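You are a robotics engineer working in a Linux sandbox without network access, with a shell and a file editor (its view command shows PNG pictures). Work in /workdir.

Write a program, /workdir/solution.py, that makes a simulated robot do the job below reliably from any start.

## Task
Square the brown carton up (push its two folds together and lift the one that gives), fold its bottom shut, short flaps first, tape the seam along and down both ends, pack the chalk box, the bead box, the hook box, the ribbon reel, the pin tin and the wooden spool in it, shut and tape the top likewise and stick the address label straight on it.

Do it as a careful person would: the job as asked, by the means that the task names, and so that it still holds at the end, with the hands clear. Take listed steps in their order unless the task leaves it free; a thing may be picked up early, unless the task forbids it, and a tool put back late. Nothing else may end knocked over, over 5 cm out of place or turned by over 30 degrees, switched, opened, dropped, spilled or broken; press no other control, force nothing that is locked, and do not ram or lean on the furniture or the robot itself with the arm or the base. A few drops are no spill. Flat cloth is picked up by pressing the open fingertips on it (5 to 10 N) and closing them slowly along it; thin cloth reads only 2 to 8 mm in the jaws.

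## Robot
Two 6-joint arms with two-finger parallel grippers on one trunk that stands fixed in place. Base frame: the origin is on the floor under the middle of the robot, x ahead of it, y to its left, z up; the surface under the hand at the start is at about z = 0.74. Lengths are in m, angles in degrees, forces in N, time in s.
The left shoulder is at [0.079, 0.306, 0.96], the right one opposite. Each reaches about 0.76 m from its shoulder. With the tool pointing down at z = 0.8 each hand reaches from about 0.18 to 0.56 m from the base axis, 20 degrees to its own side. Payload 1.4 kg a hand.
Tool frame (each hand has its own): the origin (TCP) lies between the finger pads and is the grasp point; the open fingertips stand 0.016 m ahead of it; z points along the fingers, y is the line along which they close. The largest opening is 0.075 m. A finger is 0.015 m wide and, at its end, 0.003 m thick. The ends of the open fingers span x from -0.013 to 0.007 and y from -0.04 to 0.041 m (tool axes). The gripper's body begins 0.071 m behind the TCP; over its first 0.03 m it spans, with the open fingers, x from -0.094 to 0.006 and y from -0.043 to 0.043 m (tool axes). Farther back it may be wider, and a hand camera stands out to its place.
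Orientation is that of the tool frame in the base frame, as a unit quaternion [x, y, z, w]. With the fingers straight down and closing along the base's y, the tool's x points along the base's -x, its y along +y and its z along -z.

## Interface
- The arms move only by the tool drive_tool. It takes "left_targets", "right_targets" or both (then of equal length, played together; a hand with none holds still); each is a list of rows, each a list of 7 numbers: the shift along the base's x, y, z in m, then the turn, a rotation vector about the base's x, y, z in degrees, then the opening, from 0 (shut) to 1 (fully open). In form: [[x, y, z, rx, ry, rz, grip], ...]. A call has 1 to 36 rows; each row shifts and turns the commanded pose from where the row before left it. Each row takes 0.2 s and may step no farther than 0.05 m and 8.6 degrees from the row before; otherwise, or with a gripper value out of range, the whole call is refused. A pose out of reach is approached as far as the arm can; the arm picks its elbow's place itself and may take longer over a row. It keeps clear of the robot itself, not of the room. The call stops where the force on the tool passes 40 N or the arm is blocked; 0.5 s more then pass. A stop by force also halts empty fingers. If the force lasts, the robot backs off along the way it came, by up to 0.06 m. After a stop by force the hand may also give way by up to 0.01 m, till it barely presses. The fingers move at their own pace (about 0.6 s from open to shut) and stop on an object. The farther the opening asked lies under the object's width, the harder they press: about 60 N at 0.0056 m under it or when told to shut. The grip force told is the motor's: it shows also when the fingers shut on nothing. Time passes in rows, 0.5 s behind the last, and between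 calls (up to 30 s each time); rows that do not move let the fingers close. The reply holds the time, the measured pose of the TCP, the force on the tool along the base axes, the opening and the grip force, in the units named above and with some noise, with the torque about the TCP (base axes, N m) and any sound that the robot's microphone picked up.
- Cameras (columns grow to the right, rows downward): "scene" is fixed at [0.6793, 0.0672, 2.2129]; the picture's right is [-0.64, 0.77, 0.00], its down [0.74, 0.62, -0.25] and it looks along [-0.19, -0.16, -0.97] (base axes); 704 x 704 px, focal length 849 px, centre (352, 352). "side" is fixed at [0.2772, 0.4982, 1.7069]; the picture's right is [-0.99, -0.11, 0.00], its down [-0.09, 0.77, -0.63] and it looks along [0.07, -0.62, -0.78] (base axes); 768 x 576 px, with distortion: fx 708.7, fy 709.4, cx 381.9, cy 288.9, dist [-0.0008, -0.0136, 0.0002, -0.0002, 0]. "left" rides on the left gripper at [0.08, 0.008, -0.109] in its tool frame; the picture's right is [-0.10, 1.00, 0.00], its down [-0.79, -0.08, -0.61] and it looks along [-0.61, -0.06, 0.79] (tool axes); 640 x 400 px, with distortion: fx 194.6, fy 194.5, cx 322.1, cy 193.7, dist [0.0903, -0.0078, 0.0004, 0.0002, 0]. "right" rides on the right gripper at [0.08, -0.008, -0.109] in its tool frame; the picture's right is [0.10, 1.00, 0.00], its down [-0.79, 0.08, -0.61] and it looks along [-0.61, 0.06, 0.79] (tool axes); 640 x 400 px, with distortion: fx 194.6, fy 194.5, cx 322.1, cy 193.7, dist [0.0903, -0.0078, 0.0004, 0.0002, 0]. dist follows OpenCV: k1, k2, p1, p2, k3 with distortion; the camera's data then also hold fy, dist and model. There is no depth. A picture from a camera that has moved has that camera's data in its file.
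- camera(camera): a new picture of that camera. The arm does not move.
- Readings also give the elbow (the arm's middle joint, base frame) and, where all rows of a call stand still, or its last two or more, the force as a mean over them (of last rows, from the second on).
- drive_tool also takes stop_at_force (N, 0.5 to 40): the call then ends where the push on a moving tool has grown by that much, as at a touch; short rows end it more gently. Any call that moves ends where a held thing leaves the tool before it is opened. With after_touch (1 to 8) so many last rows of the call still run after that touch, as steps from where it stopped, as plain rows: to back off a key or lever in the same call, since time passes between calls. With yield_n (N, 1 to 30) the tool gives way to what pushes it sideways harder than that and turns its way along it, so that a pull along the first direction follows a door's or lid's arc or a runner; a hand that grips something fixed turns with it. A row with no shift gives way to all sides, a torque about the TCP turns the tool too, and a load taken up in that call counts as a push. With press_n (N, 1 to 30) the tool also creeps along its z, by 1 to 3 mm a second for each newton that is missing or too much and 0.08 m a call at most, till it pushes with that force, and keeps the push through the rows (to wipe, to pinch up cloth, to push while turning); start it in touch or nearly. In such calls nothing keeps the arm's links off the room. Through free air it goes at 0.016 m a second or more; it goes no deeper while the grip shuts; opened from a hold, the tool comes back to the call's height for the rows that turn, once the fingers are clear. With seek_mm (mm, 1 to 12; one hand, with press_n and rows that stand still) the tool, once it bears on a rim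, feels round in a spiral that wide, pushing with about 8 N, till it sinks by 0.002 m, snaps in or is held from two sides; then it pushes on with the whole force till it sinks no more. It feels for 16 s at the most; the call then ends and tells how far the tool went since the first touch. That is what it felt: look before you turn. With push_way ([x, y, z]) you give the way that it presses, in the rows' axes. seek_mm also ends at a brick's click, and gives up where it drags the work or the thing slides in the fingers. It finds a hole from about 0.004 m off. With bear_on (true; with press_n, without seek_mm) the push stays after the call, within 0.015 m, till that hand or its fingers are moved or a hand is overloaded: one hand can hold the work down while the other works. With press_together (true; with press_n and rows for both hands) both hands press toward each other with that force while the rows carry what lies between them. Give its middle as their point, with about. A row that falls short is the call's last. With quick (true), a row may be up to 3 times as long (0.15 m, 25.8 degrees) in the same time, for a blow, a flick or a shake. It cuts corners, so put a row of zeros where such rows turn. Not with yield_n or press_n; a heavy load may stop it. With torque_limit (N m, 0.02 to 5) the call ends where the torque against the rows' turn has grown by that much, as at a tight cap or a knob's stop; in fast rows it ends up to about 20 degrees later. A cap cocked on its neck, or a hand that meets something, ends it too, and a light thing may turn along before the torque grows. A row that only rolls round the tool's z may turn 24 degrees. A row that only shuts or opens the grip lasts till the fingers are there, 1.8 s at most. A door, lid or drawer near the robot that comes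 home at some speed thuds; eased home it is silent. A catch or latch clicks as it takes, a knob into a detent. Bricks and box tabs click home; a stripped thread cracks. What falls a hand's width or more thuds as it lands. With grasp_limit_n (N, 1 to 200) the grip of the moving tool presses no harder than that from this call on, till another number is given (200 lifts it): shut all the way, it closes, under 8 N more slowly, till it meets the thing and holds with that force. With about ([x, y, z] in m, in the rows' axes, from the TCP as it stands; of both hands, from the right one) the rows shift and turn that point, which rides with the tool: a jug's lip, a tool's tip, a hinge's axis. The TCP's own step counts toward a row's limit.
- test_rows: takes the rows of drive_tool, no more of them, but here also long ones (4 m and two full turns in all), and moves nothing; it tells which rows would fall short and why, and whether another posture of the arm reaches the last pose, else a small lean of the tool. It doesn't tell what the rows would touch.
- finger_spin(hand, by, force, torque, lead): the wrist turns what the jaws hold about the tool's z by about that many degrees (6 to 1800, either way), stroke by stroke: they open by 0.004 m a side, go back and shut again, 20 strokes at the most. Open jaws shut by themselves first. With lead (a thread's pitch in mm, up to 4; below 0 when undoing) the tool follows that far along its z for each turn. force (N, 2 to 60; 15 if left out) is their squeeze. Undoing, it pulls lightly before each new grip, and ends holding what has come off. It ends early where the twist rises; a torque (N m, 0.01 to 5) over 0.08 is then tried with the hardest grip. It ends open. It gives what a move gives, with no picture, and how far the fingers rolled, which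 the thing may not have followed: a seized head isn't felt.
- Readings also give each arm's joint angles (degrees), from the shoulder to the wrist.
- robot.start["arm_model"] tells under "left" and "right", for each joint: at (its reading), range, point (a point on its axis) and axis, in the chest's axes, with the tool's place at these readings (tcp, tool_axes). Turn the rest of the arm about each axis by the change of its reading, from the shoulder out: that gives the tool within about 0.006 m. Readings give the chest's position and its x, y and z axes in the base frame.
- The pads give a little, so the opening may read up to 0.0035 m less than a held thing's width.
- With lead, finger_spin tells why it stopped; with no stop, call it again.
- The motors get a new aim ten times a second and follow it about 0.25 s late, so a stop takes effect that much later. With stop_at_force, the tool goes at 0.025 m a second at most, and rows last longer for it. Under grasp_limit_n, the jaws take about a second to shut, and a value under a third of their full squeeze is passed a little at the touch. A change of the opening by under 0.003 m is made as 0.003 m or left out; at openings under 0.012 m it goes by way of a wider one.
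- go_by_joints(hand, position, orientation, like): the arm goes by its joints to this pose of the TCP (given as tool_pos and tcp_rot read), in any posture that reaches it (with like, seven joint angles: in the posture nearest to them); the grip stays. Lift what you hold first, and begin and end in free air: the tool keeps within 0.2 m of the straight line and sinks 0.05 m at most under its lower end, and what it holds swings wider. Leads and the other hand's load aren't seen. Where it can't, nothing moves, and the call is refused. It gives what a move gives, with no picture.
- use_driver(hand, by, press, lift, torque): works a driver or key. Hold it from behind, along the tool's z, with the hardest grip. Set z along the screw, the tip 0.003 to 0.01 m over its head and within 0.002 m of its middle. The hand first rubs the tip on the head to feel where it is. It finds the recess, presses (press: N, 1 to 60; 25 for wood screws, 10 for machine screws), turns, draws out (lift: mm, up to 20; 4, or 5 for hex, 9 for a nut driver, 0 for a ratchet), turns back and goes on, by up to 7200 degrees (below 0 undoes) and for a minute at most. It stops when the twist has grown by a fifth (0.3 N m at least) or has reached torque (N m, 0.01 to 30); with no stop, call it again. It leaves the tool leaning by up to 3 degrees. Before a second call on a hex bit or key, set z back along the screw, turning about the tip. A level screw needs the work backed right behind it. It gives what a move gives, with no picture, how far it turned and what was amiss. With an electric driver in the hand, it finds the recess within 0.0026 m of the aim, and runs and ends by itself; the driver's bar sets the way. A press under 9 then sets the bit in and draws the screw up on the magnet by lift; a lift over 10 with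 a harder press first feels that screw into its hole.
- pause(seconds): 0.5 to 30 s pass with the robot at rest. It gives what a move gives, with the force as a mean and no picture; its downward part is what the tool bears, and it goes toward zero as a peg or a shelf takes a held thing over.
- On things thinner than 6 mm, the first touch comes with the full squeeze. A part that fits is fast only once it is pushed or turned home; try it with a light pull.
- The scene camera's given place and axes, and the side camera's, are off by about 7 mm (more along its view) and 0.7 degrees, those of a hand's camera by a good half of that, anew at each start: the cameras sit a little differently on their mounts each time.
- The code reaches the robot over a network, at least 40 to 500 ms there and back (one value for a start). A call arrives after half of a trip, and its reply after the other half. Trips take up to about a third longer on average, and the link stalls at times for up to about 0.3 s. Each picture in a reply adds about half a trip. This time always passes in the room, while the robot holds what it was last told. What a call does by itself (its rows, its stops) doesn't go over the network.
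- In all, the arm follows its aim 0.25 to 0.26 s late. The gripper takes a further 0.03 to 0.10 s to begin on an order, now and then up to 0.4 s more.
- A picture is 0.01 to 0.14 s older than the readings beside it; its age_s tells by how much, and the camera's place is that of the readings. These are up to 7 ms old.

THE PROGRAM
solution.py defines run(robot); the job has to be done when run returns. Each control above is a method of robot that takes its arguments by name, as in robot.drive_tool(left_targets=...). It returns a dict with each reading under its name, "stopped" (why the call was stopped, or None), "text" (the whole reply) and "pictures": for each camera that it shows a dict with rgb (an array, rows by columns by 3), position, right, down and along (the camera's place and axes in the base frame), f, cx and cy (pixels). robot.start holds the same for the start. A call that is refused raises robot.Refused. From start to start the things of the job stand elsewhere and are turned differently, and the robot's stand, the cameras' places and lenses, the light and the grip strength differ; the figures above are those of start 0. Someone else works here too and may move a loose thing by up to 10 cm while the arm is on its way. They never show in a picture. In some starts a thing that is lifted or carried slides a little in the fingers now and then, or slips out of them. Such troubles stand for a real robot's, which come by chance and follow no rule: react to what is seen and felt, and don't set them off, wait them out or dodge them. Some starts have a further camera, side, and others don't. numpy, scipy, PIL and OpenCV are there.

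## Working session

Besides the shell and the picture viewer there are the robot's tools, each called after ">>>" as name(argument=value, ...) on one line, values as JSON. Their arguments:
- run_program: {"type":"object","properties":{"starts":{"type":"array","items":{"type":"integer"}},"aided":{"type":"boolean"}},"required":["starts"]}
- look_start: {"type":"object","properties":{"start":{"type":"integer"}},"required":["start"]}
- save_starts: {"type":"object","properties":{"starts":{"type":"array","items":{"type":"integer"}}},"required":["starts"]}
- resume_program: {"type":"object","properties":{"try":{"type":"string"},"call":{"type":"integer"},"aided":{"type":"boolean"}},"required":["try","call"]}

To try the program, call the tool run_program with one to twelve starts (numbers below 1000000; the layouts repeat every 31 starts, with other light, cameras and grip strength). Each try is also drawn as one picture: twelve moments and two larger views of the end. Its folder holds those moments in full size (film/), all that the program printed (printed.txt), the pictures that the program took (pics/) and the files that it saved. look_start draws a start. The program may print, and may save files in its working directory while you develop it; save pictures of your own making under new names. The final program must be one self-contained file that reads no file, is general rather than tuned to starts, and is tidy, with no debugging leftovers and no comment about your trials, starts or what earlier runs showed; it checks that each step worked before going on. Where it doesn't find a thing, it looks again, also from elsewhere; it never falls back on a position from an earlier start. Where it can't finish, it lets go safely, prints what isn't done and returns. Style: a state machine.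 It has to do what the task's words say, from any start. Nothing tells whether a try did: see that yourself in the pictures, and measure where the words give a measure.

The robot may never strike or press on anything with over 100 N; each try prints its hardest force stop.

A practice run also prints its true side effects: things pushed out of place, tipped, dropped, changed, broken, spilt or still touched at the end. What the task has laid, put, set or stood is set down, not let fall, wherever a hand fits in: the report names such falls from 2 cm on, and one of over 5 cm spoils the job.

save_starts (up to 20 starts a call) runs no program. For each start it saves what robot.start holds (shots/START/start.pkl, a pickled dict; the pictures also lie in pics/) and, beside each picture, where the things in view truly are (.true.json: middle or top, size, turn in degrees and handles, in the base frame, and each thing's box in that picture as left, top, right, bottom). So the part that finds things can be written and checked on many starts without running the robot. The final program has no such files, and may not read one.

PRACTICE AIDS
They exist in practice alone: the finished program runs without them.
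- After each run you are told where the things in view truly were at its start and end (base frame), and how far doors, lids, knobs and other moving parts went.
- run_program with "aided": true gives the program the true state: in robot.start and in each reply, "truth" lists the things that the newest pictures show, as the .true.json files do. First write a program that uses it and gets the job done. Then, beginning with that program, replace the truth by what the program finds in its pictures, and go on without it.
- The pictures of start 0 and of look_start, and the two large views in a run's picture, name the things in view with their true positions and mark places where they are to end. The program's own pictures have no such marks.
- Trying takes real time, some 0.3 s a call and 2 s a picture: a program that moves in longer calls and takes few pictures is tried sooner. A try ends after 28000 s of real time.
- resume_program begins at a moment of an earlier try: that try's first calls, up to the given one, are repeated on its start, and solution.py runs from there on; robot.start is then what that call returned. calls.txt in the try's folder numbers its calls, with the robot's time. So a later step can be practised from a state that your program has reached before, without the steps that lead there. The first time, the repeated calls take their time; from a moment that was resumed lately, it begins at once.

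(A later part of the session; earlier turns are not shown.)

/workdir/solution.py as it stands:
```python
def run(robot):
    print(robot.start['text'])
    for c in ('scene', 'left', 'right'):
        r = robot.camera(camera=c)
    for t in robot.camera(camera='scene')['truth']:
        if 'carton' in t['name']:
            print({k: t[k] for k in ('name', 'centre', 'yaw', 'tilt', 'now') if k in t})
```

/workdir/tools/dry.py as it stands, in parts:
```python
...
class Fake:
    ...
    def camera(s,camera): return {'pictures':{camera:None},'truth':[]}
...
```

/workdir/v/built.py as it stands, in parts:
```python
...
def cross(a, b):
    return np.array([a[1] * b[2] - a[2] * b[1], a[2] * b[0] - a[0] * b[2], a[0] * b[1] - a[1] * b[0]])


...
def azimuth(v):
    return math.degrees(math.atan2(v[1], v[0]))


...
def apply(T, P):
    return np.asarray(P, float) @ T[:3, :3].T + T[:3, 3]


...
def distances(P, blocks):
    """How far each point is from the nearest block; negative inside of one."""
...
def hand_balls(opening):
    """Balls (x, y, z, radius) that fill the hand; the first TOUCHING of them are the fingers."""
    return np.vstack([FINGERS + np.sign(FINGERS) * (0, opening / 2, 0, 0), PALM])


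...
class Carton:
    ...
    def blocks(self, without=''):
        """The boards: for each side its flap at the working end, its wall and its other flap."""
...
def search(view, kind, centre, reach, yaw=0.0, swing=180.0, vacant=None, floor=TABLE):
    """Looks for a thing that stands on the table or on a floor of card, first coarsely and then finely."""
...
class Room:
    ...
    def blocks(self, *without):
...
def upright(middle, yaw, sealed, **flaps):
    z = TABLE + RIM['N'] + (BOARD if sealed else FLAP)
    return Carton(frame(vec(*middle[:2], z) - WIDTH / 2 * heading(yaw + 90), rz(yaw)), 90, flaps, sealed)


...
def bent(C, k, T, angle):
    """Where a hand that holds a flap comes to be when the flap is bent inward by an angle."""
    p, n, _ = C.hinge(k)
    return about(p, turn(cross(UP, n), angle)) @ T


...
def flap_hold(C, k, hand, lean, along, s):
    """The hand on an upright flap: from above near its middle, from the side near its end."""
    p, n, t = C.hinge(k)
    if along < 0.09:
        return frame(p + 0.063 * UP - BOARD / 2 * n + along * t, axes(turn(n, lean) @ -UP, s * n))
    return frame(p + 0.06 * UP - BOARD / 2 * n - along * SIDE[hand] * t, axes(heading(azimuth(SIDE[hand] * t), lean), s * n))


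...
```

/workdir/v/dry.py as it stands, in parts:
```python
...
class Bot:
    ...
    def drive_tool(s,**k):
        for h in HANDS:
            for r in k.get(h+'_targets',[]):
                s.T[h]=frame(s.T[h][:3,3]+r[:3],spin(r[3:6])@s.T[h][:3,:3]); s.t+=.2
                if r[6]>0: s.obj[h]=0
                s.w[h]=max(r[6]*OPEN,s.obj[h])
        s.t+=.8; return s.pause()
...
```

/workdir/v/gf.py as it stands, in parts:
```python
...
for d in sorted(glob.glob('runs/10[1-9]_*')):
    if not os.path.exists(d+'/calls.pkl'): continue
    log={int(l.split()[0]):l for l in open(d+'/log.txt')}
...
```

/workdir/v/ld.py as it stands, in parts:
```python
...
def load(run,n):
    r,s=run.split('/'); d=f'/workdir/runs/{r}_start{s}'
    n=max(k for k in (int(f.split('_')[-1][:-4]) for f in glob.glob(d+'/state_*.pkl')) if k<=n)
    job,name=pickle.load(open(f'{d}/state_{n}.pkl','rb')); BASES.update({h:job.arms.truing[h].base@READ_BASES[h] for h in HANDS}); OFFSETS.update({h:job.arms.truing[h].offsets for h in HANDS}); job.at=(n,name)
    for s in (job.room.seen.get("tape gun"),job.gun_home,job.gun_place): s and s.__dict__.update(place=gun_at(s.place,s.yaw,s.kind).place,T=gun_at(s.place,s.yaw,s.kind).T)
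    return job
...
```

View /workdir/v/a.png

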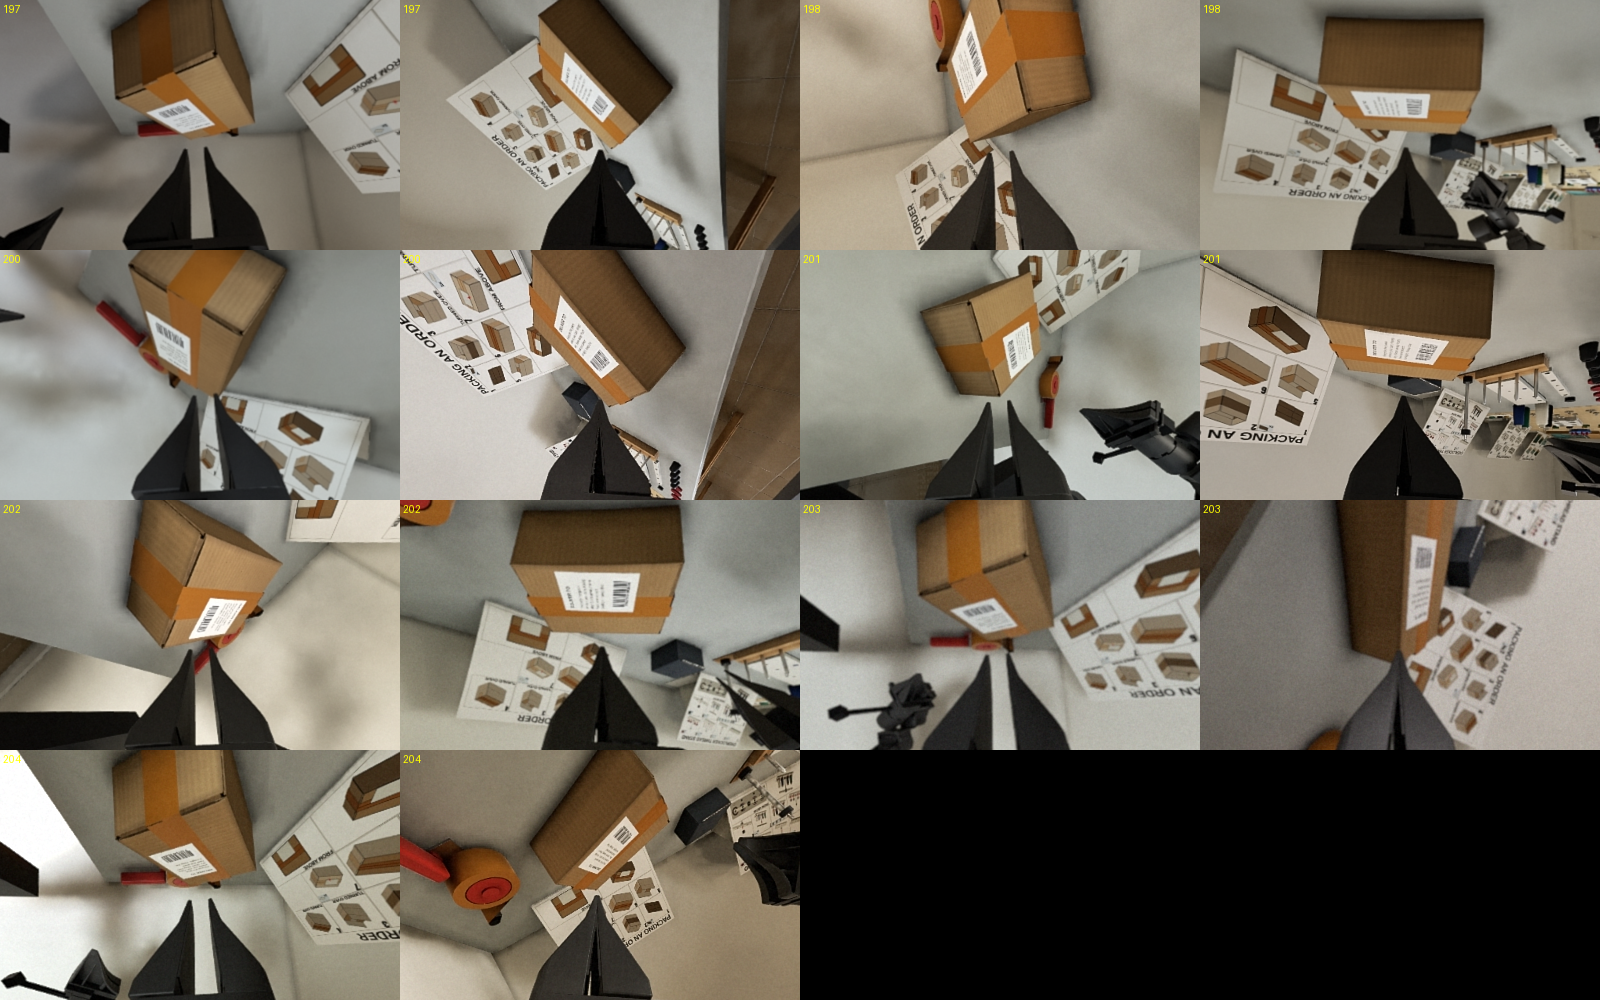

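```bash
cd /workdir && cp bak/solution126.py solution.py; ls runs/130_start199/pics; python3 - <<'X'
import json,numpy as np,glob
from PIL import Image,ImageDraw
d='/workdir/runs/130_start199/pics/'
g=lambda c: sorted(glob.glob(d+f'*_{c}.png'))[-1]
W=Image.new('RGB',(1600,1200))
c=json.load(open(g('scene')[:-4]+'.json')); v=np.array([0.45,-0.18,0.95])-c['position']
u=c['cx']+c['f']*(v@c['right'])/(v@c['along']); w=c['cy']+c['f']*(v@c['down'])/(v@c['along']); r=0.2*c['f']/(v@c['along'])
G=lambda im: Image.fromarray((255*(np.asarray(im)/255)**0.65).astype('uint8'))
W.paste(G(Image.open(g('scene')).convert('RGB').crop((int(u-r),int(w-r),int(u+r),int(w+r))).resize((640,640),Image.LANCZOS)),(0,0))
W.paste(G(Image.open(g('left')).convert('RGB').resize((960,600),Image.LANCZOS)),(640,0))
W.paste(G(Image.open(g('right')).convert('RGB').resize((960,600),Image.LANCZOS)),(640,600))
W.save('v/a.png')
X
grep -l "bend" runs/1[01]*/log.txt | wc -l; sed -n 228,238p solution.py; sed -n 260,282p solution.py; sed -n 2040,2135p solution.py
```

```text
282_scene.json
282_scene.png
283_left.json
283_left.png
284_right.json
284_right.png
285_scene.json
285_scene.png
48


def loaded(hand, T, pushes, give=GIVE_READ + GIVE_UNREAD):
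    """The command under which the soft joints hold the tool at T while it pushes with (force, point) pairs."""
    q = reach(hand, T)
    points, ways = joint_axes(hand, q)
    return fk(hand, q + give * sum((np.cross(p - points, f) * ways).sum(axis=1) for f, p in pushes))


# ---------------------------------------------------------------- room and clearances


TRUNK = [Block(frame((-0.1, 0, 0.8)), (0.255, 0.47, 0.115)), Block(frame((-0.08, 0, 1.5)), (0.05, 0.04, 0.7))]
FINGER = np.array([[0.0, 0.0015, 0.012, 0.004], [-0.002, 0.002, 0.0, 0.005], [-0.004, 0.003, -0.016, 0.007],
                   [-0.004, 0.006, -0.036, 0.009], [-0.026, 0.005, -0.04, 0.009], [-0.007, 0.011, -0.06, 0.013],
                   [-0.034, 0.011, -0.06, 0.013], [-0.062, 0.008, -0.066, 0.011], [-0.087, 0.004, -0.073, 0.01]])
PALM = np.array([[x, y, -0.089, 0.021] for x in (-0.013, -0.044, -0.075) for y in (-0.025, 0.025)]
                + [[-0.044, 0, -0.118, 0.032], [-0.044, 0, -0.15, 0.033], [0.0, 0, -0.108, 0.01],
                   [0.03, 0, -0.113, 0.01], [0.055, 0, -0.118, 0.01], [0.089, 0, -0.126, 0.028]])
FINGERS = np.array([row * (1, s, 1, 1) for row in FINGER for s in (1, -1)])
TIP, TOUCHING, OPEN = vec(0, 0, 0.016), 12, 0.075


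def tipped(p, R):
    """The tool pose that has the fingertips at p."""
    return frame(p - R @ TIP, R)


def hand_balls(opening):
    """Balls (x, y, z, radius) that fill the hand; the first TOUCHING of them are the fingers."""
    return np.vstack([FINGERS + np.sign(FINGERS) * (0, opening / 2, 0, 0), PALM])


def arm_balls(hand, q, shape):

    def read(self, hand):
        return frame(self.last[hand + '_tool_pos'], Rot.from_quat(self.last[hand + '_tcp_rot']).as_matrix())

    def bearing(self, hand, T):
        weight, point = self.weight[hand]
        return [(weight * UP, apply(T, point))]

    def pose(self, hand, pushes=()):
        T = self.truing[hand].true(self.read(hand))
        return loaded(hand, T, [*pushes, *self.bearing(hand, T)], -GIVE_UNREAD)

    def aim(self, hand, T):
        return self.truing[hand].read(loaded(hand, T, self.bearing(hand, T)))

    def tip(self, hand, pushes=()):
        return apply(self.pose(hand, pushes), TIP)

    def width(self, hand):
        return self.last[hand + '_grip_width']

    def force(self, hand):
        return np.array(self.last[hand + '_force'], float)

    def joints(self, hand):
        return reach(hand, self.pose(hand))

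    def shape(self, hand):
        return np.vstack([hand_balls(max(self.opening[hand], self.width(hand))), self.load[hand]])

    def balls(self, hand):
        return arm_balls(hand, self.joints(hand), self.shape(hand))

    def halted(self, hands):
        """Notes that a stop has made the hands' commands what they read."""
        self.sent.update({h: self.read(h) for h in hands})
        self.cmd.update({h: self.pose(h) for h in hands})

    def play(self, paths, openings=None, **options):
        """Runs through the poses of one or both hands. Returns why it stopped early, or None."""
        self.opening.update(openings or {})
        aims = [{h: self.sent[h] for h in paths}]
        for i in range(max(len(p) for p in paths.values())):
            was, goal = aims[-1], {h: self.aim(h, p[min(i, len(p) - 1)]) for h, p in paths.items()}
            n = int(np.max([vec(*gap(was[h], goal[h])) / (0.049, 8.5) for h in paths])) + 1
            aims += [{h: blend(was[h], goal[h], (k + 1) / n) for h in paths} for k in range(n)]
        for i in range(0, len(aims) - 1, 36):
            part = aims[i:i + 37]
            rows = {h + '_targets': [[*map(float, (b[h] - a[h])[:3, 3]), *map(float, rotvec(b[h][:3, :3] @ a[h][:3, :3].T)),
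                                      float(np.clip(self.opening[h] / OPEN, 0, 1))] for a, b in zip(part, part[1:])]
                    for h in paths}
            self.last = self.robot.drive_tool(**rows, **options)
            lines = self.last['text'].split('\n')
            self.sounds += [s.strip() for line in lines if line.startswith('heard:') for s in line[6:].split(',')]
            stop = self.last['stopped'] or next((line for line in lines if 'out of reach' in line), None)
            if stop:
                self.halted([h for h in HANDS if h in paths or h + ' hand' in stop])
                return stop
            self.sent.update(part[-1])
        self.cmd.update({h: p[-1] for h, p in paths.items()})
        return None

    def run(self, paths, openings=None, **options):
        stop = self.play(paths, openings, **options)
        if stop:
            raise Trouble(stop)

    def line(self, hand, *poses, step=0.02, opening=None, **options):
        path = [self.cmd[hand]]
        for T in poses:
            path += between(path[-1], T, step)
        self.run({hand: path[1:]}, None if opening is None else {hand: opening}, **options)

    def both(self, *pairs, step=0.02):
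        """Moves the two hands together through pairs of poses."""
        paths = {h: [self.cmd[h]] for h in HANDS}
        for pair in pairs:
            n = max(len(between(paths[h][-1], pair[h], step)) for h in HANDS)
            for h in HANDS:
                paths[h] += [blend(paths[h][-1], pair[h], (i + 1) / n) for i in range(n)]
        self.run({h: p[1:] for h, p in paths.items()})

    def shift(self, hand, d, **options):
        self.line(hand, shifted(self.cmd[hand], d), **options)

    def grip(self, hand, opening, **options):
        self.run({hand: [self.cmd[hand]]}, {hand: opening}, **options)

    def settle(self, hand, T, within=0.0015):
        """Makes up for the friction of the joints till the fingertips are where T has them."""
        for _ in range(2):
            miss = apply(T, TIP) - self.tip(hand)
            if np.abs(miss).max() > within:
                self.shift(hand, 0.7 * miss, step=0.004)

    def lag(self, hand):
```

View /workdir/v/a.png

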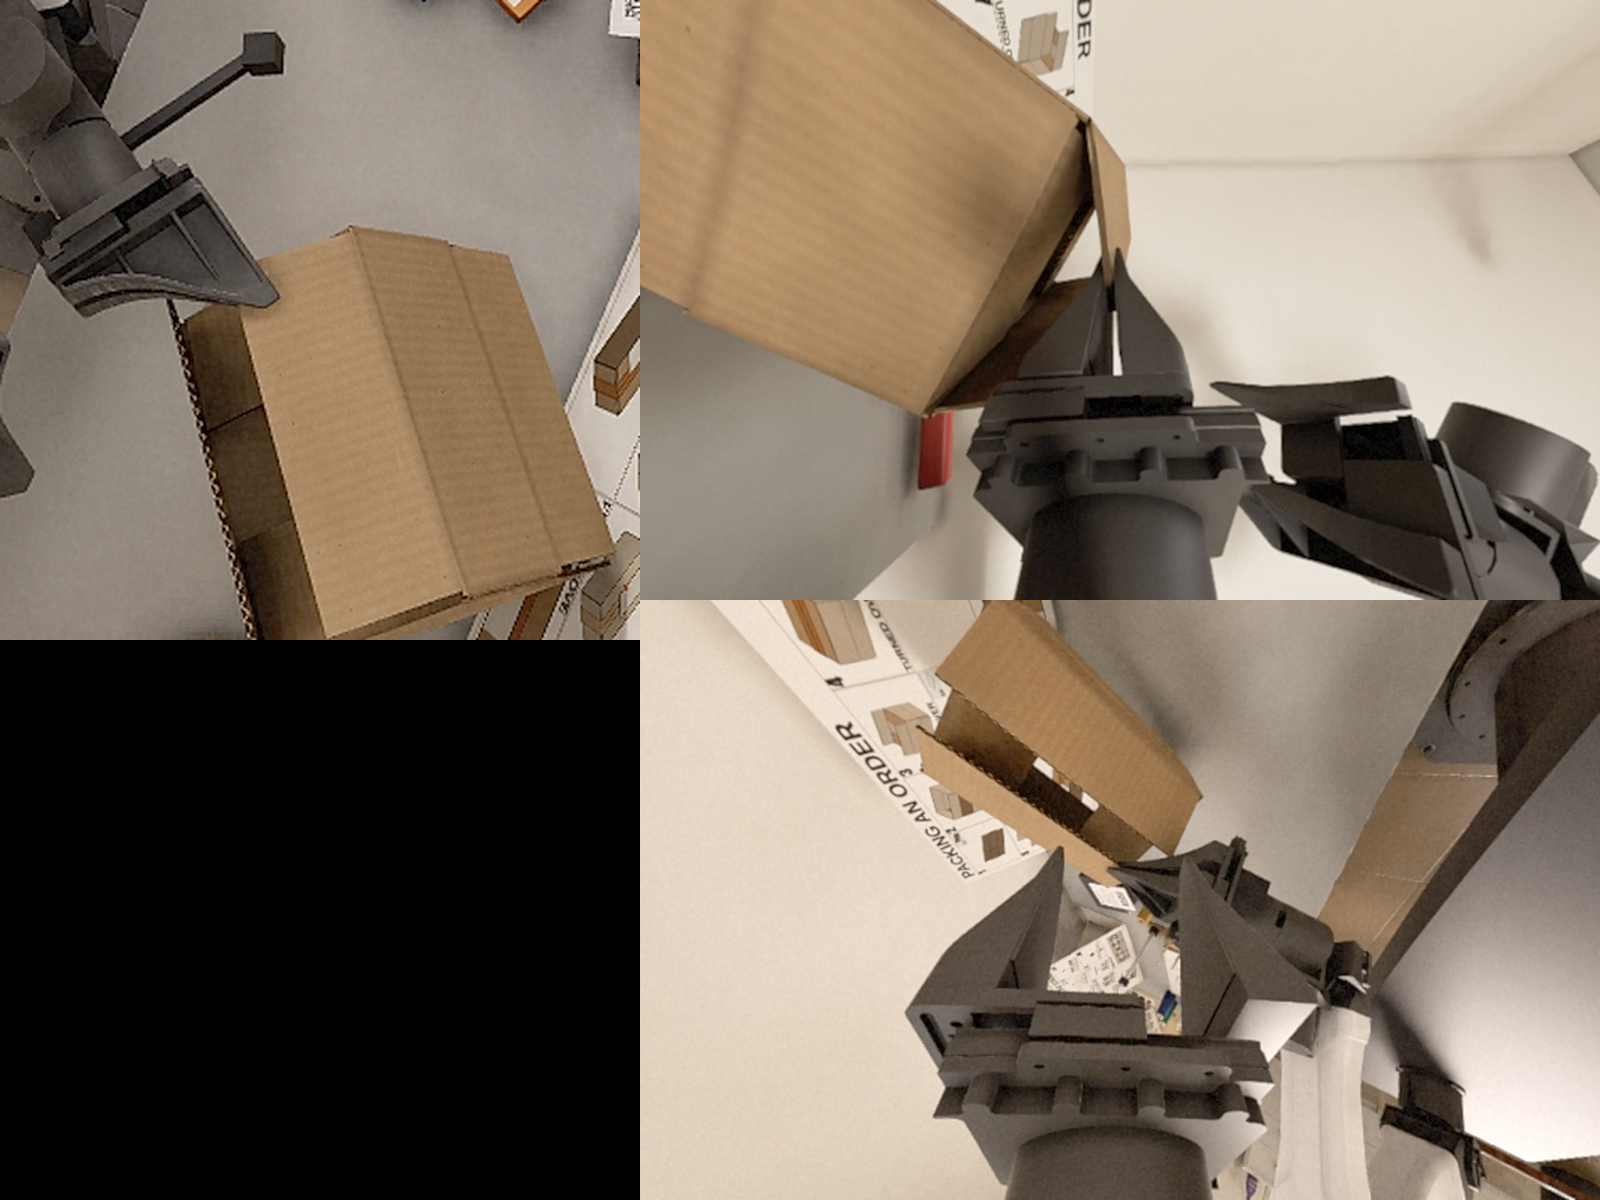

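```bash
cd /workdir && sed -n 282,358p solution.py; cat > v/b1.py <<'X'
import sys; sys.path.insert(0,'/workdir')
from solution import *
import glob,pickle,re
C=upright(vec(0.46,-0.2,0),-55,False,N=42,L=88,R=88)
nb=[C.blocks()[3*list(SIDES).index('N')]]
for along in (0.098,0.104,0.108):
  for s in (1,-1):
    for lean in (-10,0,10,20,30,40):
        o=[]
        for a in (30,40,50,60,70,80,88):
            T=bent(C,'F',flap_hold(C,'F','left',lean,along,s),a); B=hand_balls(0.004)
            o.append((distances(apply(T,B[:,:3]),nb)-B[:,3]).min()*1000)
        print(along,s,lean,np.round(o).astype(int))
X
python3 v/b1.py; ls runs/1[012]*/log.txt | sed 's/runs.//; s/_start/:/; s/.log.txt//' | tr '\n' ' '; f=$(ls runs/11*/log.txt | xargs wc -l | sort -n | tail -2 | head -1 | awk '{print $2}'); echo $f; grep -n "bend.*fold_long" $f | head -24 | cut -c1-140
```

```text
def arm_balls(hand, q, shape):
    """Balls of the hand's shape and of the arm's links in the base frame."""
    shoulder, elbow, pitch, yaw, tool = chain(BASES[hand], q)
    s, e, p = shoulder[:3, 3], elbow[:3, 3], pitch[:3, 3]
    bend = apply(elbow, (0.04, 0, FORE[1]))
    links = [(*yaw[:3, 3], 0.036), (*apply(yaw, (0, 0, 0.063)), 0.035), (*p, 0.043)]
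    links += [(*(p + (bend - p) * t), r) for t, r in ((0.25, 0.042), (0.5, 0.044), (0.75, 0.058), (1.0, 0.07))]
    links += [(*e, 0.052)] + [(*(s + (e - s) * t), 0.04) for t in (0.75, 0.5, 0.25)] + [(*s, 0.058)]
    return np.vstack([np.column_stack([apply(tool, shape[:, :3]), shape[:, 3]]), links])


def room_gap(balls, blocks):
    """The least distance between the balls and the table or any of the blocks."""
    P, r = balls[:, :3], balls[:, 3]
    return (np.minimum(P[:, 2] - TABLE, distances(P, blocks)) - r).min()


def as_read(hand, balls):
    """An arm's balls where the robot itself takes them to be."""
    return balls + (READ_BASES[hand] - BASES[hand])[:, 3]


def self_gap(hand, balls):
    """The least distance between an arm's outer part and the trunk or its own upper arm."""
    return min((distances(as_read(hand, balls)[:-8, :3], TRUNK) - balls[:-8, 3]).min() - 0.002, arms_gap(balls[:-9], balls[-3:]))


def arms_gap(a, b):
    d = np.linalg.norm(a[:, None, :3] - b[None, :, :3], axis=2)
    return (d - a[:, None, 3] - b[None, :, 3]).min()


def comfort(poses, opening=0.0, blocks=(), load=np.zeros((0, 4))):
    """How well poses of one or both hands can be taken: the least of the spare joint angles (degrees) and the gaps (mm).

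    The fingers may touch the table and the work. The load is the right hand's."""
    joints = {hand: ik(hand, T) for hand, T in poses.items()}
    least = min(spare(hand, q) for hand, q in joints.items())
    if least < 0:
        return least - 30
    shape = hand_balls(opening)
    arms = [arm_balls(hand, q, shape if hand == 'left' else np.vstack([shape, load])) for hand, q in joints.items()]
    gaps = [min(self_gap(hand, balls) - 0.008, room_gap(balls[TOUCHING:], blocks)) for hand, balls in zip(joints, arms)]
    fingers = np.vstack([balls[:TOUCHING] for balls in arms])
    gaps.append(2 * (distances(fingers[:, :3], [b for b in blocks if not b.work]) - fingers[:, 3]).min())
    if len(arms) == 2:
        left, right = map(as_read, joints, arms)
        gaps += [arms_gap(*arms) - 0.018, arms_gap(left[-8:], right[:len(shape)]) - 0.038]
    return min(least, 1000 * min(gaps))


def best(options, margins, enough=15.0):
    """The option whose least margin is largest, with that margin; or the first one whose margins are all enough."""
    top = (-math.inf, None)
    for option in options:
        least = math.inf
        for margin in margins(option):
            least = min(least, margin)
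            if least <= top[0] + 0.02:
                break
        else:
            top = (least, option)
            if least >= enough:
                break
    return top


def variants(*choices):
    """All combinations of the choices, those made of early ones first."""
    ranks = sorted(itertools.product(*[range(len(c)) for c in choices]), key=sum)
    return [tuple(c[i] for c, i in zip(choices, rank)) for rank in ranks]


# ---------------------------------------------------------------- the carton's shape

LENGTH, WIDTH, BOARD, FLAP, SLOT = 0.22, 0.15, 0.0035, 0.075, 0.003
END = LENGTH / 2 + BOARD
0.098 1 -10 [63 55 50 48 48 52 57]
0.098 1 0 [63 57 52 50 50 54 58]
0.098 1 10 [60 53 50 49 49 51 55]
0.098 1 20 [57 49 44 44 43 46 50]
0.098 1 30 [53 44 38 38 37 40 45]
0.098 1 40 [50 39 32 32 31 35 36]
0.098 -1 -10 [58 48 42 41 41 44 48]
0.098 -1 0 [54 42 35 33 33 37 42]
0.098 -1 10 [51 37 27 25 25 29 34]
0.098 -1 20 [48 32 20 17 17 21 21]
0.098 -1 30 [45 28 14  9  9  7  7]
0.098 -1 40 [43 23  7  1  2 -3 -8]
0.104 1 -10 [63 55 50 48 48 52 57]
0.104 1 0 [64 57 52 50 50 54 58]
0.104 1 10 [62 55 51 50 50 53 57]
0.104 1 20 [59 52 47 47 46 49 53]
0.104 1 30 [56 47 42 41 41 44 48]
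0.104 1 40 [53 42 36 35 34 38 39]
0.104 -1 -10 [61 52 46 45 45 48 52]
0.104 -1 0 [57 46 39 38 38 41 45]
0.104 -1 10 [53 41 32 30 30 34 38]
0.104 -1 20 [50 36 25 22 22 26 27]
0.104 -1 30 [48 31 18 13 14 13 13]
0.104 -1 40 [45 26 12  5  6  0 -3]
0.108 1 -10 [63 55 50 48 48 52 57]
0.108 1 0 [64 57 52 50 50 54 58]
0.108 1 10 [63 56 52 51 51 54 57]
0.108 1 20 [61 54 50 48 48 51 55]
0.108 1 30 [58 49 44 44 43 46 50]
0.108 1 40 [55 45 38 38 37 40 42]
0.108 -1 -10 [62 54 49 47 47 51 55]
0.108 -1 0 [59 49 42 41 41 44 48]
0.108 -1 10 [56 43 35 33 33 37 41]
0.108 -1 20 [52 38 28 25 25 29 31]
0.108 -1 30 [49 33 21 17 17 17 17]
0.108 -1 40 [46 29 14  9  9  3  1]
100:8 101:31 101:32 101:33 101:37 101:42 101:43 101:45 101:46 102:5 104:31 105:31 106:31 107:64 107:66 107:67 107:69 107:74 107:76 107:77 107:78 107:79 108:81 108:82 108:83 108:84 108:85 108:86 108:88 108:89 108:90 108:91 108:92 109:84 110:88 111:101 111:102 111:103 111:106 111:109 111:112 111:115 111:120 111:122 111:96 111:98 113:119 113:130 113:135 113:136 113:137 113:138 113:139 113:140 113:141 113:144 113:145 122:147 122:149 122:150 122:154 122:156 122:157 122:158 122:159 122:160 122:161 122:162 124:170 125:170 runs/111_start106/log.txt
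140:221 t302 bend:209<fold_long:144 L4 [0.2919, -0.1061, 0.9829] F[-0.5, 1.4, -0.7] w0.0350 
142:223 t304 bend:212<fold_long:144 L1 [0.2928, -0.1062, 0.9835] F[-0.4, -0.4, -1.5] w0.0025 
143:224 t307 bend:221<fold_long:144 L17 [0.3539, -0.1784, 0.9891] F[-1.1, 0.4, 2.3] w0.0025 
144:225 t311 bend:227<fold_long:144 L14 [0.3754, -0.1502, 0.9349] F[-2.7, 4.1, 10.1] w0.0028 
145:227 t314 bend:229<fold_long:144 L10 [0.3647, -0.1658, 0.9661] F[-0.3, 0.1, -0.5] w0.0025 
151:239 t326 bend:209<fold_long:144 L4 [0.4634, -0.1023, 0.9861] F[-1.4, 1.5, 1.0] w0.0347 
153:241 t328 bend:212<fold_long:144 L1 [0.4648, -0.1022, 0.9869] F[-0.1, 0.5, -1.0] w0.0025 
154:242 t330 bend:221<fold_long:144 L6 [0.4358, -0.1181, 0.9879] F[1.3, 0.5, 2.8] w0.0028 
155:243 t333 bend:227<fold_long:144 L15 [0.4037, -0.1401, 0.9377] F[-3.2, 3.5, 9.7] w0.0028 
156:245 t336 bend:229<fold_long:144 L10 [0.4215, -0.1286, 0.9686] F[-0.3, -0.7, 0.1] w0.0025 
1098:1528 t2729 bend:209<fold_long:144 L4 [0.3353, -0.1584, 0.9145] F[-0.8, 2.0, 1.0] w0.0350 
1100:1530 t2731 bend:212<fold_long:144 L1 [0.3364, -0.159, 0.9166] F[-0.8, 1.1, -1.0] w0.0025 
1101:1531 t2733 bend:221<fold_long:144 L9 [0.3693, -0.1685, 0.9161] F[-0.8, -0.5, 1.8] w0.0025 
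1102:1532 t2736 bend:227<fold_long:144 L12 [0.3991, -0.1423, 0.8654] F[-1.6, 0.9, 5.6] w0.0028 
1103:1534 t2738 bend:229<fold_long:144 L8 [0.3849, -0.155, 0.8966] F[1.1, 0.5, -1.1] w0.0025 
1109:1546 t2750 bend:209<fold_long:144 L4 [0.473, -0.092, 0.9171] F[-2.4, 0.8, 0.4] w0.0347 
1111:1548 t2752 bend:212<fold_long:144 L1 [0.4731, -0.0922, 0.918] F[0.8, 0.3, -1.2] w0.0025 
1112:1549 t2754 bend:221<fold_long:144 L6 [0.4524, -0.1044, 0.9146] F[0.0, 1.0, 1.7] w0.0025 
1113:1550 t2757 bend:227<fold_long:144 L12 [0.4176, -0.1251, 0.8597] F[-1.8, 1.4, 4.0] w0.0025 
1114:1552 t2759 bend:229<fold_long:144 L8 [0.4353, -0.1157, 0.8979] F[1.3, -2.3, 1.0] w0.0025 
```

```bash
cd /workdir && cat > v/b2.py <<'X'
import sys; sys.path.insert(0,'/workdir')
from solution import *
import glob,pickle,re,collections
R=Rot.from_quat([0.54,0.335,0.283,0.719]).as_matrix(); print('199 axes x',R[:,0].round(2),'z az',azimuth(R[:,2]),R[:,2].round(2))
G=collections.defaultdict(list)
for d in sorted(glob.glob('runs/1[012]*/log.txt')):
    d=d[:-8]; calls={}
    try: f=open(d+'/calls.pkl','rb')
    except: continue
    while True:
        try: n,k,kw,r=pickle.load(f); calls[n]=(kw,r)
        except EOFError: break
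    L=[l.split() for l in open(d+'/log.txt') if re.search(r' bend:\d+<fold_long',l)]
    if not L: continue
    ln=lambda l:int(l[2].split('<')[0].split(':')[1])
    first=min(map(ln,L)); groups=[]
    for l in L:
        if ln(l)==first: groups.append([])
        if groups: groups[-1].append(l)
    for g in groups:
        if len(g)!=5: continue
        h='left' if g[0][3][0]=='L' else 'right'
        P=[np.array(calls[int(l[0])][1][h+'_tool_pos']) for l in g]; Rs=[Rot.from_quat(calls[int(l[0])][1][h+'_tcp_rot']).as_matrix() for l in g]
        lean=int(round(-np.degrees(np.arcsin(Rs[0][2,2]))/10)*10); camup=Rs[0][2,0]>0
        k='N' if (P[3]-P[4])[0]>0 else 'F'
        G[('bottom' if P[0][2]>0.95 else 'top',k,h,'rackdown' if camup else 'rackup',lean)].append((round((P[3][2]-P[0][2])*1000),d[5:].replace('_start',':')))
for k in sorted(G):
    v=sorted(G[k]); print(k,len(v),'dz',v[0][0],v[len(v)//2][0],v[-3:])
X
python3 v/b2.py; sed -n 1850,1946p solution.py
```

```text
199 axes x [ 0.62  0.77 -0.18] z az -36.70105200999727 [ 0.79 -0.59  0.19]
('bottom', 'F', 'left', 'rackup', -10) 1 dz -52 -52 [(-52, '111:120')]
('bottom', 'F', 'left', 'rackup', 0) 9 dz -58 -51 [(-48, '111:106'), (-47, '107:77'), (-47, '113:139')]
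('bottom', 'F', 'left', 'rackup', 10) 40 dz -62 -52 [(-45, '113:136'), (-44, '107:74'), (-43, '107:76')]
('bottom', 'F', 'left', 'rackup', 20) 8 dz -63 -52 [(-52, '113:137'), (-50, '108:91'), (-48, '108:90')]
('bottom', 'N', 'left', 'rackup', 10) 24 dz -60 -50 [(-46, '122:156'), (-45, '101:32'), (-41, '107:76')]
('bottom', 'N', 'left', 'rackup', 20) 34 dz -57 -51 [(-48, '113:140'), (-47, '101:37'), (-47, '113:130')]
('top', 'F', 'left', 'rackup', 10) 10 dz -62 -55 [(-53, '108:88'), (-50, '113:119'), (-50, '122:154')]
('top', 'F', 'left', 'rackup', 20) 43 dz -65 -53 [(-47, '101:32'), (-47, '107:77'), (-44, '113:136')]
('top', 'N', 'left', 'rackup', 10) 6 dz -57 -50 [(-50, '113:119'), (-48, '111:109'), (-48, '122:160')]
('top', 'N', 'left', 'rackup', 20) 47 dz -54 -47 [(-24, '107:74'), (-22, '108:82'), (-19, '101:32')]
# ---------------------------------------------------------------- places for the carton

def places(x, y, yaws):
    """Places round a preferred one, the nearest first."""
    steps = np.arange(-7, 8) * 0.02
    grid = sorted(itertools.product(steps, steps, range(len(yaws))), key=lambda p: math.hypot(p[0], p[1], 0.025 * p[2]))
    return [((x + dx, y + dy), yaws[i]) for dx, dy, i in grid]


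def best_spot(spots, margins, enough):
    """The best of the spots or, if none is good enough, of those close round that one."""
    (x, y), yaw = best(spots, margins, enough)[1]
    steps = variants(*[(0, 0.007, -0.007, 0.014, -0.014)] * 2, (0, 3, -3))
    return best([((x + dx, y + dy), yaw + turned) for dx, dy, turned in steps], margins, enough)


def best_place(spots, sealed, margins, room, blocks, enough=11.0):
    def all_margins(spot):
        C = upright(*spot, sealed)
        yield free_room(C, room, blocks)
        yield from margins(C, blocks)

    margin, spot = best_spot(spots, all_margins, enough)
    return margin, upright(*spot, sealed)


def short_flap_margins(C, blocks):
    for hand in HANDS:
        yield max(spare(hand, ik(hand, pressing(C, hand, (swing, 55, 0), PRESS)[0])) for swing in (0, 30))
    yield plan_press(C, blocks)[0]
    for k in 'LR':
        yield plan_squeeze(C, k, blocks)[0] + 5
        yield plan_bend(C, k, BEND[k], blocks)[0]


def swinging_margins(C, blocks, start, end):
    C = C.but(**SHUT)
    yield 1000 * min(distances(c.points(), blocks).min() for c in (swung(C, 30), swung(C, 60), turned_over(C))) - 10
    yield plan_raising(turned_over(C), end, blocks)[0] + 4
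    yield plan_swing(C, blocks)[0]
    yield max(plan_carry(start, C, blocks)[0] + 6, 2)


def clear_of_gun(C, seen, room):
    """Where a standing carton that hems the gun in can be shifted to, if anywhere."""
    def margins(goal, blocks):
        yield (gun_gap(seen, [goal.solid()]) - now - 20) / 5
        yield 14 - 40 * math.dist(goal.middle[:2], FOLDING_SPOTS[0][0])
        yield 3 * (gun_gap(seen, [C.but(blend(C.T, goal.T, 0.3)).solid()]) - now)
        yield plan_carry(goal, goal, blocks)[0] + 5

    now = gun_gap(seen, [C.solid()])
    if C.w[2] > 0.5 and now < 50:
        margin, goal = best_place(places(*C.middle[:2], C.yaw + vec(0, -12, 12)), C.sealed, margins, room, room.blocks(), 8)
        return goal if margin > 1 else None


def lying_place(C, end, room, blocks):
    """Where a lying carton can be shifted to, so that it can be stood up from there."""
    def moved(place, yaw):
        return C.but(shifted(about(C.middle, rz(yaw - C.yaw)) @ C.T, vec(*place, C.middle[2]) - C.middle))

    def margins(c):
        yield free_room(c, room, blocks)
        yield plan_raising(c, end, blocks)[0] + 4
        yield plan_carry(C, c, blocks)[0] + 8

    return best((moved(*spot) for spot in places(0.45, -0.2, (-76, -86))), margins, 10)


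def taping_margins(C, blocks):
    for place in ((0.16, -0.06, 88), (-0.13, -0.055, 38)):
        yield comfort({'right': working_gun(C, *place) @ WORK_HOLD}, 0.02, blocks, gun_load(WORK_HOLD)[:-1])
    yield comfort({'left': paddle_pose(C, (0, 10))}, 0, blocks)
    yield plan_paddle(C, blocks)[0]
    yield plan_steady(C, blocks)[0]


def sealing_margins(C, blocks):
    yield from taping_margins(C, blocks)
    for k in 'FN':
        yield plan_bend(C.but(L=85, R=85, N=40 * (k == 'F')), k, BEND[k], blocks)[0] + 2


FOLDING_SPOTS = places(0.42, -0.17, (-78, -86, -70))
SEALING_SPOTS = places(0.475, -0.22, (-52, -57, -47, -62, -42))
SWINGING_SPOTS = places(0.5, -0.2, (-76, -84, -68))
PACKING_SPOTS = places(0.44, -0.21, (-76, -71, -81, -66))
WORK_ZONE = standing((0.56, -0.25), 12, (0.52, 0.4, 0.05))


# ---------------------------------------------------------------- moving the arms

PARK = {'left': vec(25, -12, 95, 70, 0, 0), 'right': vec(5, -25, 85, 70, 0, 0)}
NO_LOAD = np.zeros((0, 4))
```

```bash
cd /workdir && cat > solution.py <<'X'
import numpy as np
def run(robot):
    yaw = np.radians(-55); e = np.array([np.cos(yaw), np.sin(yaw), 0]); UP = np.array([0, 0, 1.]); n = np.cross(e, UP); ax = np.cross(UP, n)
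    pos = lambda a: 0.06 * (np.sin(np.radians(a)) * n + np.cos(np.radians(a)) * UP)
    st = {'a': 88.0}
    def go(b, dz=0.0, look=True):
        A = np.linspace(st['a'], b, max(int(abs(b - st['a']) / 5), 2) + 1); st['a'] = b
        r = robot.drive_tool(left_targets=[[*map(float, pos(y) - pos(x) + dz / (len(A) - 1) * UP), *map(float, ax * (y - x)), 0.0] for x, y in zip(A, A[1:])])
        if look:
            t = {x['name'].replace('brown carton', 'C'): x for c in ('left', 'right') for x in robot.camera(camera=c)['truth']}
            g = lambda k, f='now': t.get(k, {}).get(f)
            print(b, dz, 'z', r['left_tool_pos'][2], 'F', r['left_force'], 'Me %.2f' % (np.array(r['left_torque']) @ ax), 'tilt', g('C', 'tilt'), 'yaw', g('C', 'yaw'),
                  'F', g('C back bottom flap'), 'N', g('C front bottom flap'), 'L', g('C left bottom flap'), 'R', g('C right bottom flap'), 'sk', g('C left wall'))
    for b in (70, 55, 40): go(b)
    go(24, 0.009)
    go(40, -0.009)
    for b in (50, 60, 70, 80, 88): go(b)
    go(24, 0.009)
    go(40, -0.025)
    for b in (55, 70, 88): go(b)
X
python3 - <<'X'
import glob,pickle,re,numpy as np
from scipy.spatial.transform import Rotation as Rot
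o=[]
for d in sorted(glob.glob('/workdir/runs/1[012]*/log.txt')):
    d=d[:-8]; calls={}
    f=open(d+'/calls.pkl','rb')
    while True:
        try: n,k,kw,r=pickle.load(f); calls[n]=r
        except EOFError: break
    L=[l.split() for l in open(d+'/log.txt') if re.search(r' bend:\d+<fold_long',l)]
    if len(L)>=10 and calls[int(L[0][0])]['left_tool_pos'][2]>0.95:
        r=calls[int(L[8][0])]; e=np.array([0.6,-0.8,0]); o.append((np.dot(r['left_torque'],e),r['left_force'][2],Rot.from_quat(r['left_tcp_rot']).as_matrix()[2,2]))
print(np.percentile(o,[0,10,50,90,100],axis=0).round(2))
X
```

```text
[[-1.39e+00  3.70e+00 -8.00e-02]
 [-1.16e+00  8.60e+00  1.00e-02]
 [-1.00e+00  9.90e+00  5.00e-02]
 [-8.40e-01  1.16e+01  9.00e-02]
 [-1.50e-01  1.31e+01  1.00e-01]]
```

>>> resume_program(try="129_start199", call=244, aided=true)

```text
start 199: the program ran to its end; ended at 382 s after 45 calls; force stops 0; side effects: np carton back bottom is still touched; np carton left bottom is still touched; picture: runs/131_start199/film.png
truly, at the start (base frame, m): brown carton middle [0.478, -0.051, 0.742], turned -93.0 degrees; chalk box middle [0.445, 0.13, 0.752], turned 64.0 degrees; brown carton inside top [0.433, -0.048, 0.818], turned -93.0 degrees; bead box middle [0.318, 0.271, 0.757], turned -11.0 degrees; hook box middle [0.529, 0.133, 0.75], turned -121.0 degrees; ribbon reel middle [0.405, 0.274, 0.754], turned -13.0 degrees; pin tin middle [0.368, 0.158, 0.753], turned 74.0 degrees; wooden spool middle [0.616, 0.264, 0.76], turned 104.0 degrees; address label middle [0.648, 0.136, 0.815], turned -81.0 degrees; spool rod middle [0.424, 0.354, 0.794], turned -94.0 degrees; cone holder middle [0.331, 0.356, 0.757], turned -94.0 degrees; spool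 rod middle [0.466, 0.351, 0.794], turned -94.0 degrees; brown carton front bottom flap middle [0.389, -0.046, 0.742], turned to 0.0 degrees (shut 90.0, open 0.0); brown carton left bottom flap middle [0.395, -0.011, 0.748], turned to 0.0 degrees (shut 90.0, open 0.0); spool rod middle [0.508, 0.348, 0.794], turned -94.0 degrees; cone holder middle [0.335, 0.416, 0.757], turned -94.0 degrees
truly, at the end (base frame, m): brown carton middle [0.424, -0.278, 0.877], turned -51.0 degrees; chalk box middle [0.445, 0.13, 0.752], turned 64.0 degrees; brown carton inside top [0.479, -0.228, 0.925], turned -51.0 degrees; bead box middle [0.318, 0.271, 0.757], turned -11.0 degrees; hook box middle [0.529, 0.133, 0.75], turned -121.0 degrees; ribbon reel middle [0.405, 0.274, 0.754], turned -13.0 degrees; pin tin middle [0.368, 0.158, 0.753], turned 74.0 degrees; wooden spool middle [0.616, 0.264, 0.76], turned 104.0 degrees; address label middle [0.648, 0.136, 0.815], turned -81.0 degrees; brown carton left bottom flap middle [0.433, -0.171, 0.917], turned to 94.0 degrees (shut 90.0, open 0.0); brown carton left wall middle [0.414, -0.143, 0.869], turned to 89.4 degrees (shut 90.0, open 0.0); brown carton back bottom flap middle [0.509, -0.204, 0.938], turned to 81.3 degrees (shut 90.0, open 0.0); brown carton front bottom flap middle [0.435, -0.258, 0.957], turned to 41.7 degrees (shut 90.0, open 0.0); brown carton back wall middle [0.544, -0.183, 0.884], turned to 90.6 degrees (shut 90.0, open 0.0); brown carton left top flap middle [0.425, -0.15, 0.785], turned to 5.1 degrees (shut 90.0, open 0.0); brown carton right bottom flap middle [0.525, -0.285, 0.935], turned to 89.2 degrees (shut 90.0, open 0.0)
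truly, parts that move: brown carton front bottom flap turns from 90 (shut) to 0 (open) degrees: 0 at the start, 0 to 42.4 on the way, 41.7 at the end; brown carton left bottom flap turns from 90 (shut) to 0 (open) degrees: 0 at the start, 0 to 94 on the way, 94 at the end; brown carton left wall turns from 90 (shut) to 0 (open) degrees: 88.3 at the start, 88.3 to 92.4 on the way, 89.4 at the end; brown carton back bottom flap turns from 90 (shut) to 0 (open) degrees: 52.1 at the start, 26 to 82.6 on the way, 81.3 at the end; brown carton back wall turns from 90 (shut) to 0 (open) degrees: 91.7 at the start, 87.6 to 91.7 on the way, 90.6 at the end; brown carton right bottom flap turns from 90 (shut) to 0 (open) degrees: 88.4 at the start, 85.8 to 89.2 on the way, 89.2 at the end; brown carton left top flap turns from 90 (shut) to 0 (open) degrees: 5 at the start, 5 to 5.2 on the way, 5.1 at the end
70 0.0 z 0.9873 F [2.4, -3.3, 6.7] Me 0.32 tilt 63 yaw -53.0 F 45.2 N 42.0 L 88.8 R 88.6 sk 92.4
55 0.0 z 1.0012 F [-0.8, 0.5, 8.0] Me 0.42 tilt 63 yaw -53.0 F 32.1 N 42.0 L 88.8 R 88.6 sk 92.4
40 0.0 z 0.9752 F [0.1, 0.4, 2.0] Me 0.01 tilt 90 yaw -53.0 F 41.6 N 42.0 L 87.0 R 86.4 sk 89.7
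24 0.009 z 0.989 F [0.5, -0.2, 0.9] Me 0.03 tilt 90 yaw -54.0 F 26.0 N 42.0 L 87.0 R 85.8 sk 89.2
40 -0.009 z 0.9757 F [-0.3, 1.0, 3.4] Me -0.01 tilt 90 yaw -53.0 F 40.8 N 42.0 L 86.9 R 86.7 sk 89.3
50 0.0 z 0.9682 F [0.3, 0.6, 2.9] Me -0.12 tilt 90 yaw -53.0 F 49.9 N 41.8 L 87.0 R 87.5 sk 89.2
60 0.0 z 0.9702 F [-3.9, 2.7, 15.1] Me -1.60 tilt 85 yaw -56.0 F 51.3 N 41.8 L 87.0 R 87.5 sk 89.4
70 0.0 z 0.9778 F [-4.8, 2.7, 15.0] Me -1.69 tilt 78 yaw -55.0 F 51.6 N 42.1 L 87.1 R 87.7 sk 89.1
80 0.0 z 0.9785 F [-4.7, -1.3, 13.4] Me -1.37 tilt 69 yaw -55.0 F 52.2 N 42.4 L 87.3 R 87.9 sk 88.9
88 0.0 z 0.9384 F [-0.2, 1.4, 6.6] Me -0.50 tilt 85 yaw -50.0 F 82.6 N 42.0 L 89.6 R 88.9 sk 92.4
24 0.009 z 0.9901 F [-0.7, 1.6, 2.7] Me 0.18 tilt 90 yaw -53.0 F 27.5 N 41.9 L 87.3 R 85.9 sk 88.9
40 -0.025 z 0.9698 F [0.7, -0.2, 5.2] Me 0.15 tilt 90 yaw -53.0 F 43.0 N 41.9 L 87.0 R 86.7 sk 89.5
55 0.0 z 0.963 F [-1.6, 4.8, 13.2] Me -1.24 tilt 89 yaw -53.0 F 52.5 N 42.0 L 87.0 R 87.3 sk 89.7
70 0.0 z 0.9429 F [0.7, -1.9, 4.9] Me 0.11 tilt 90 yaw -53.0 F 72.2 N 41.7 L 88.5 R 88.6 sk 89.8
88 0.0 z 0.9355 F [-4.8, 3.6, 14.3] Me -1.47 tilt 87 yaw -51.0 F 81.3 N 41.7 L 94.0 R 89.2 sk 89.4
```

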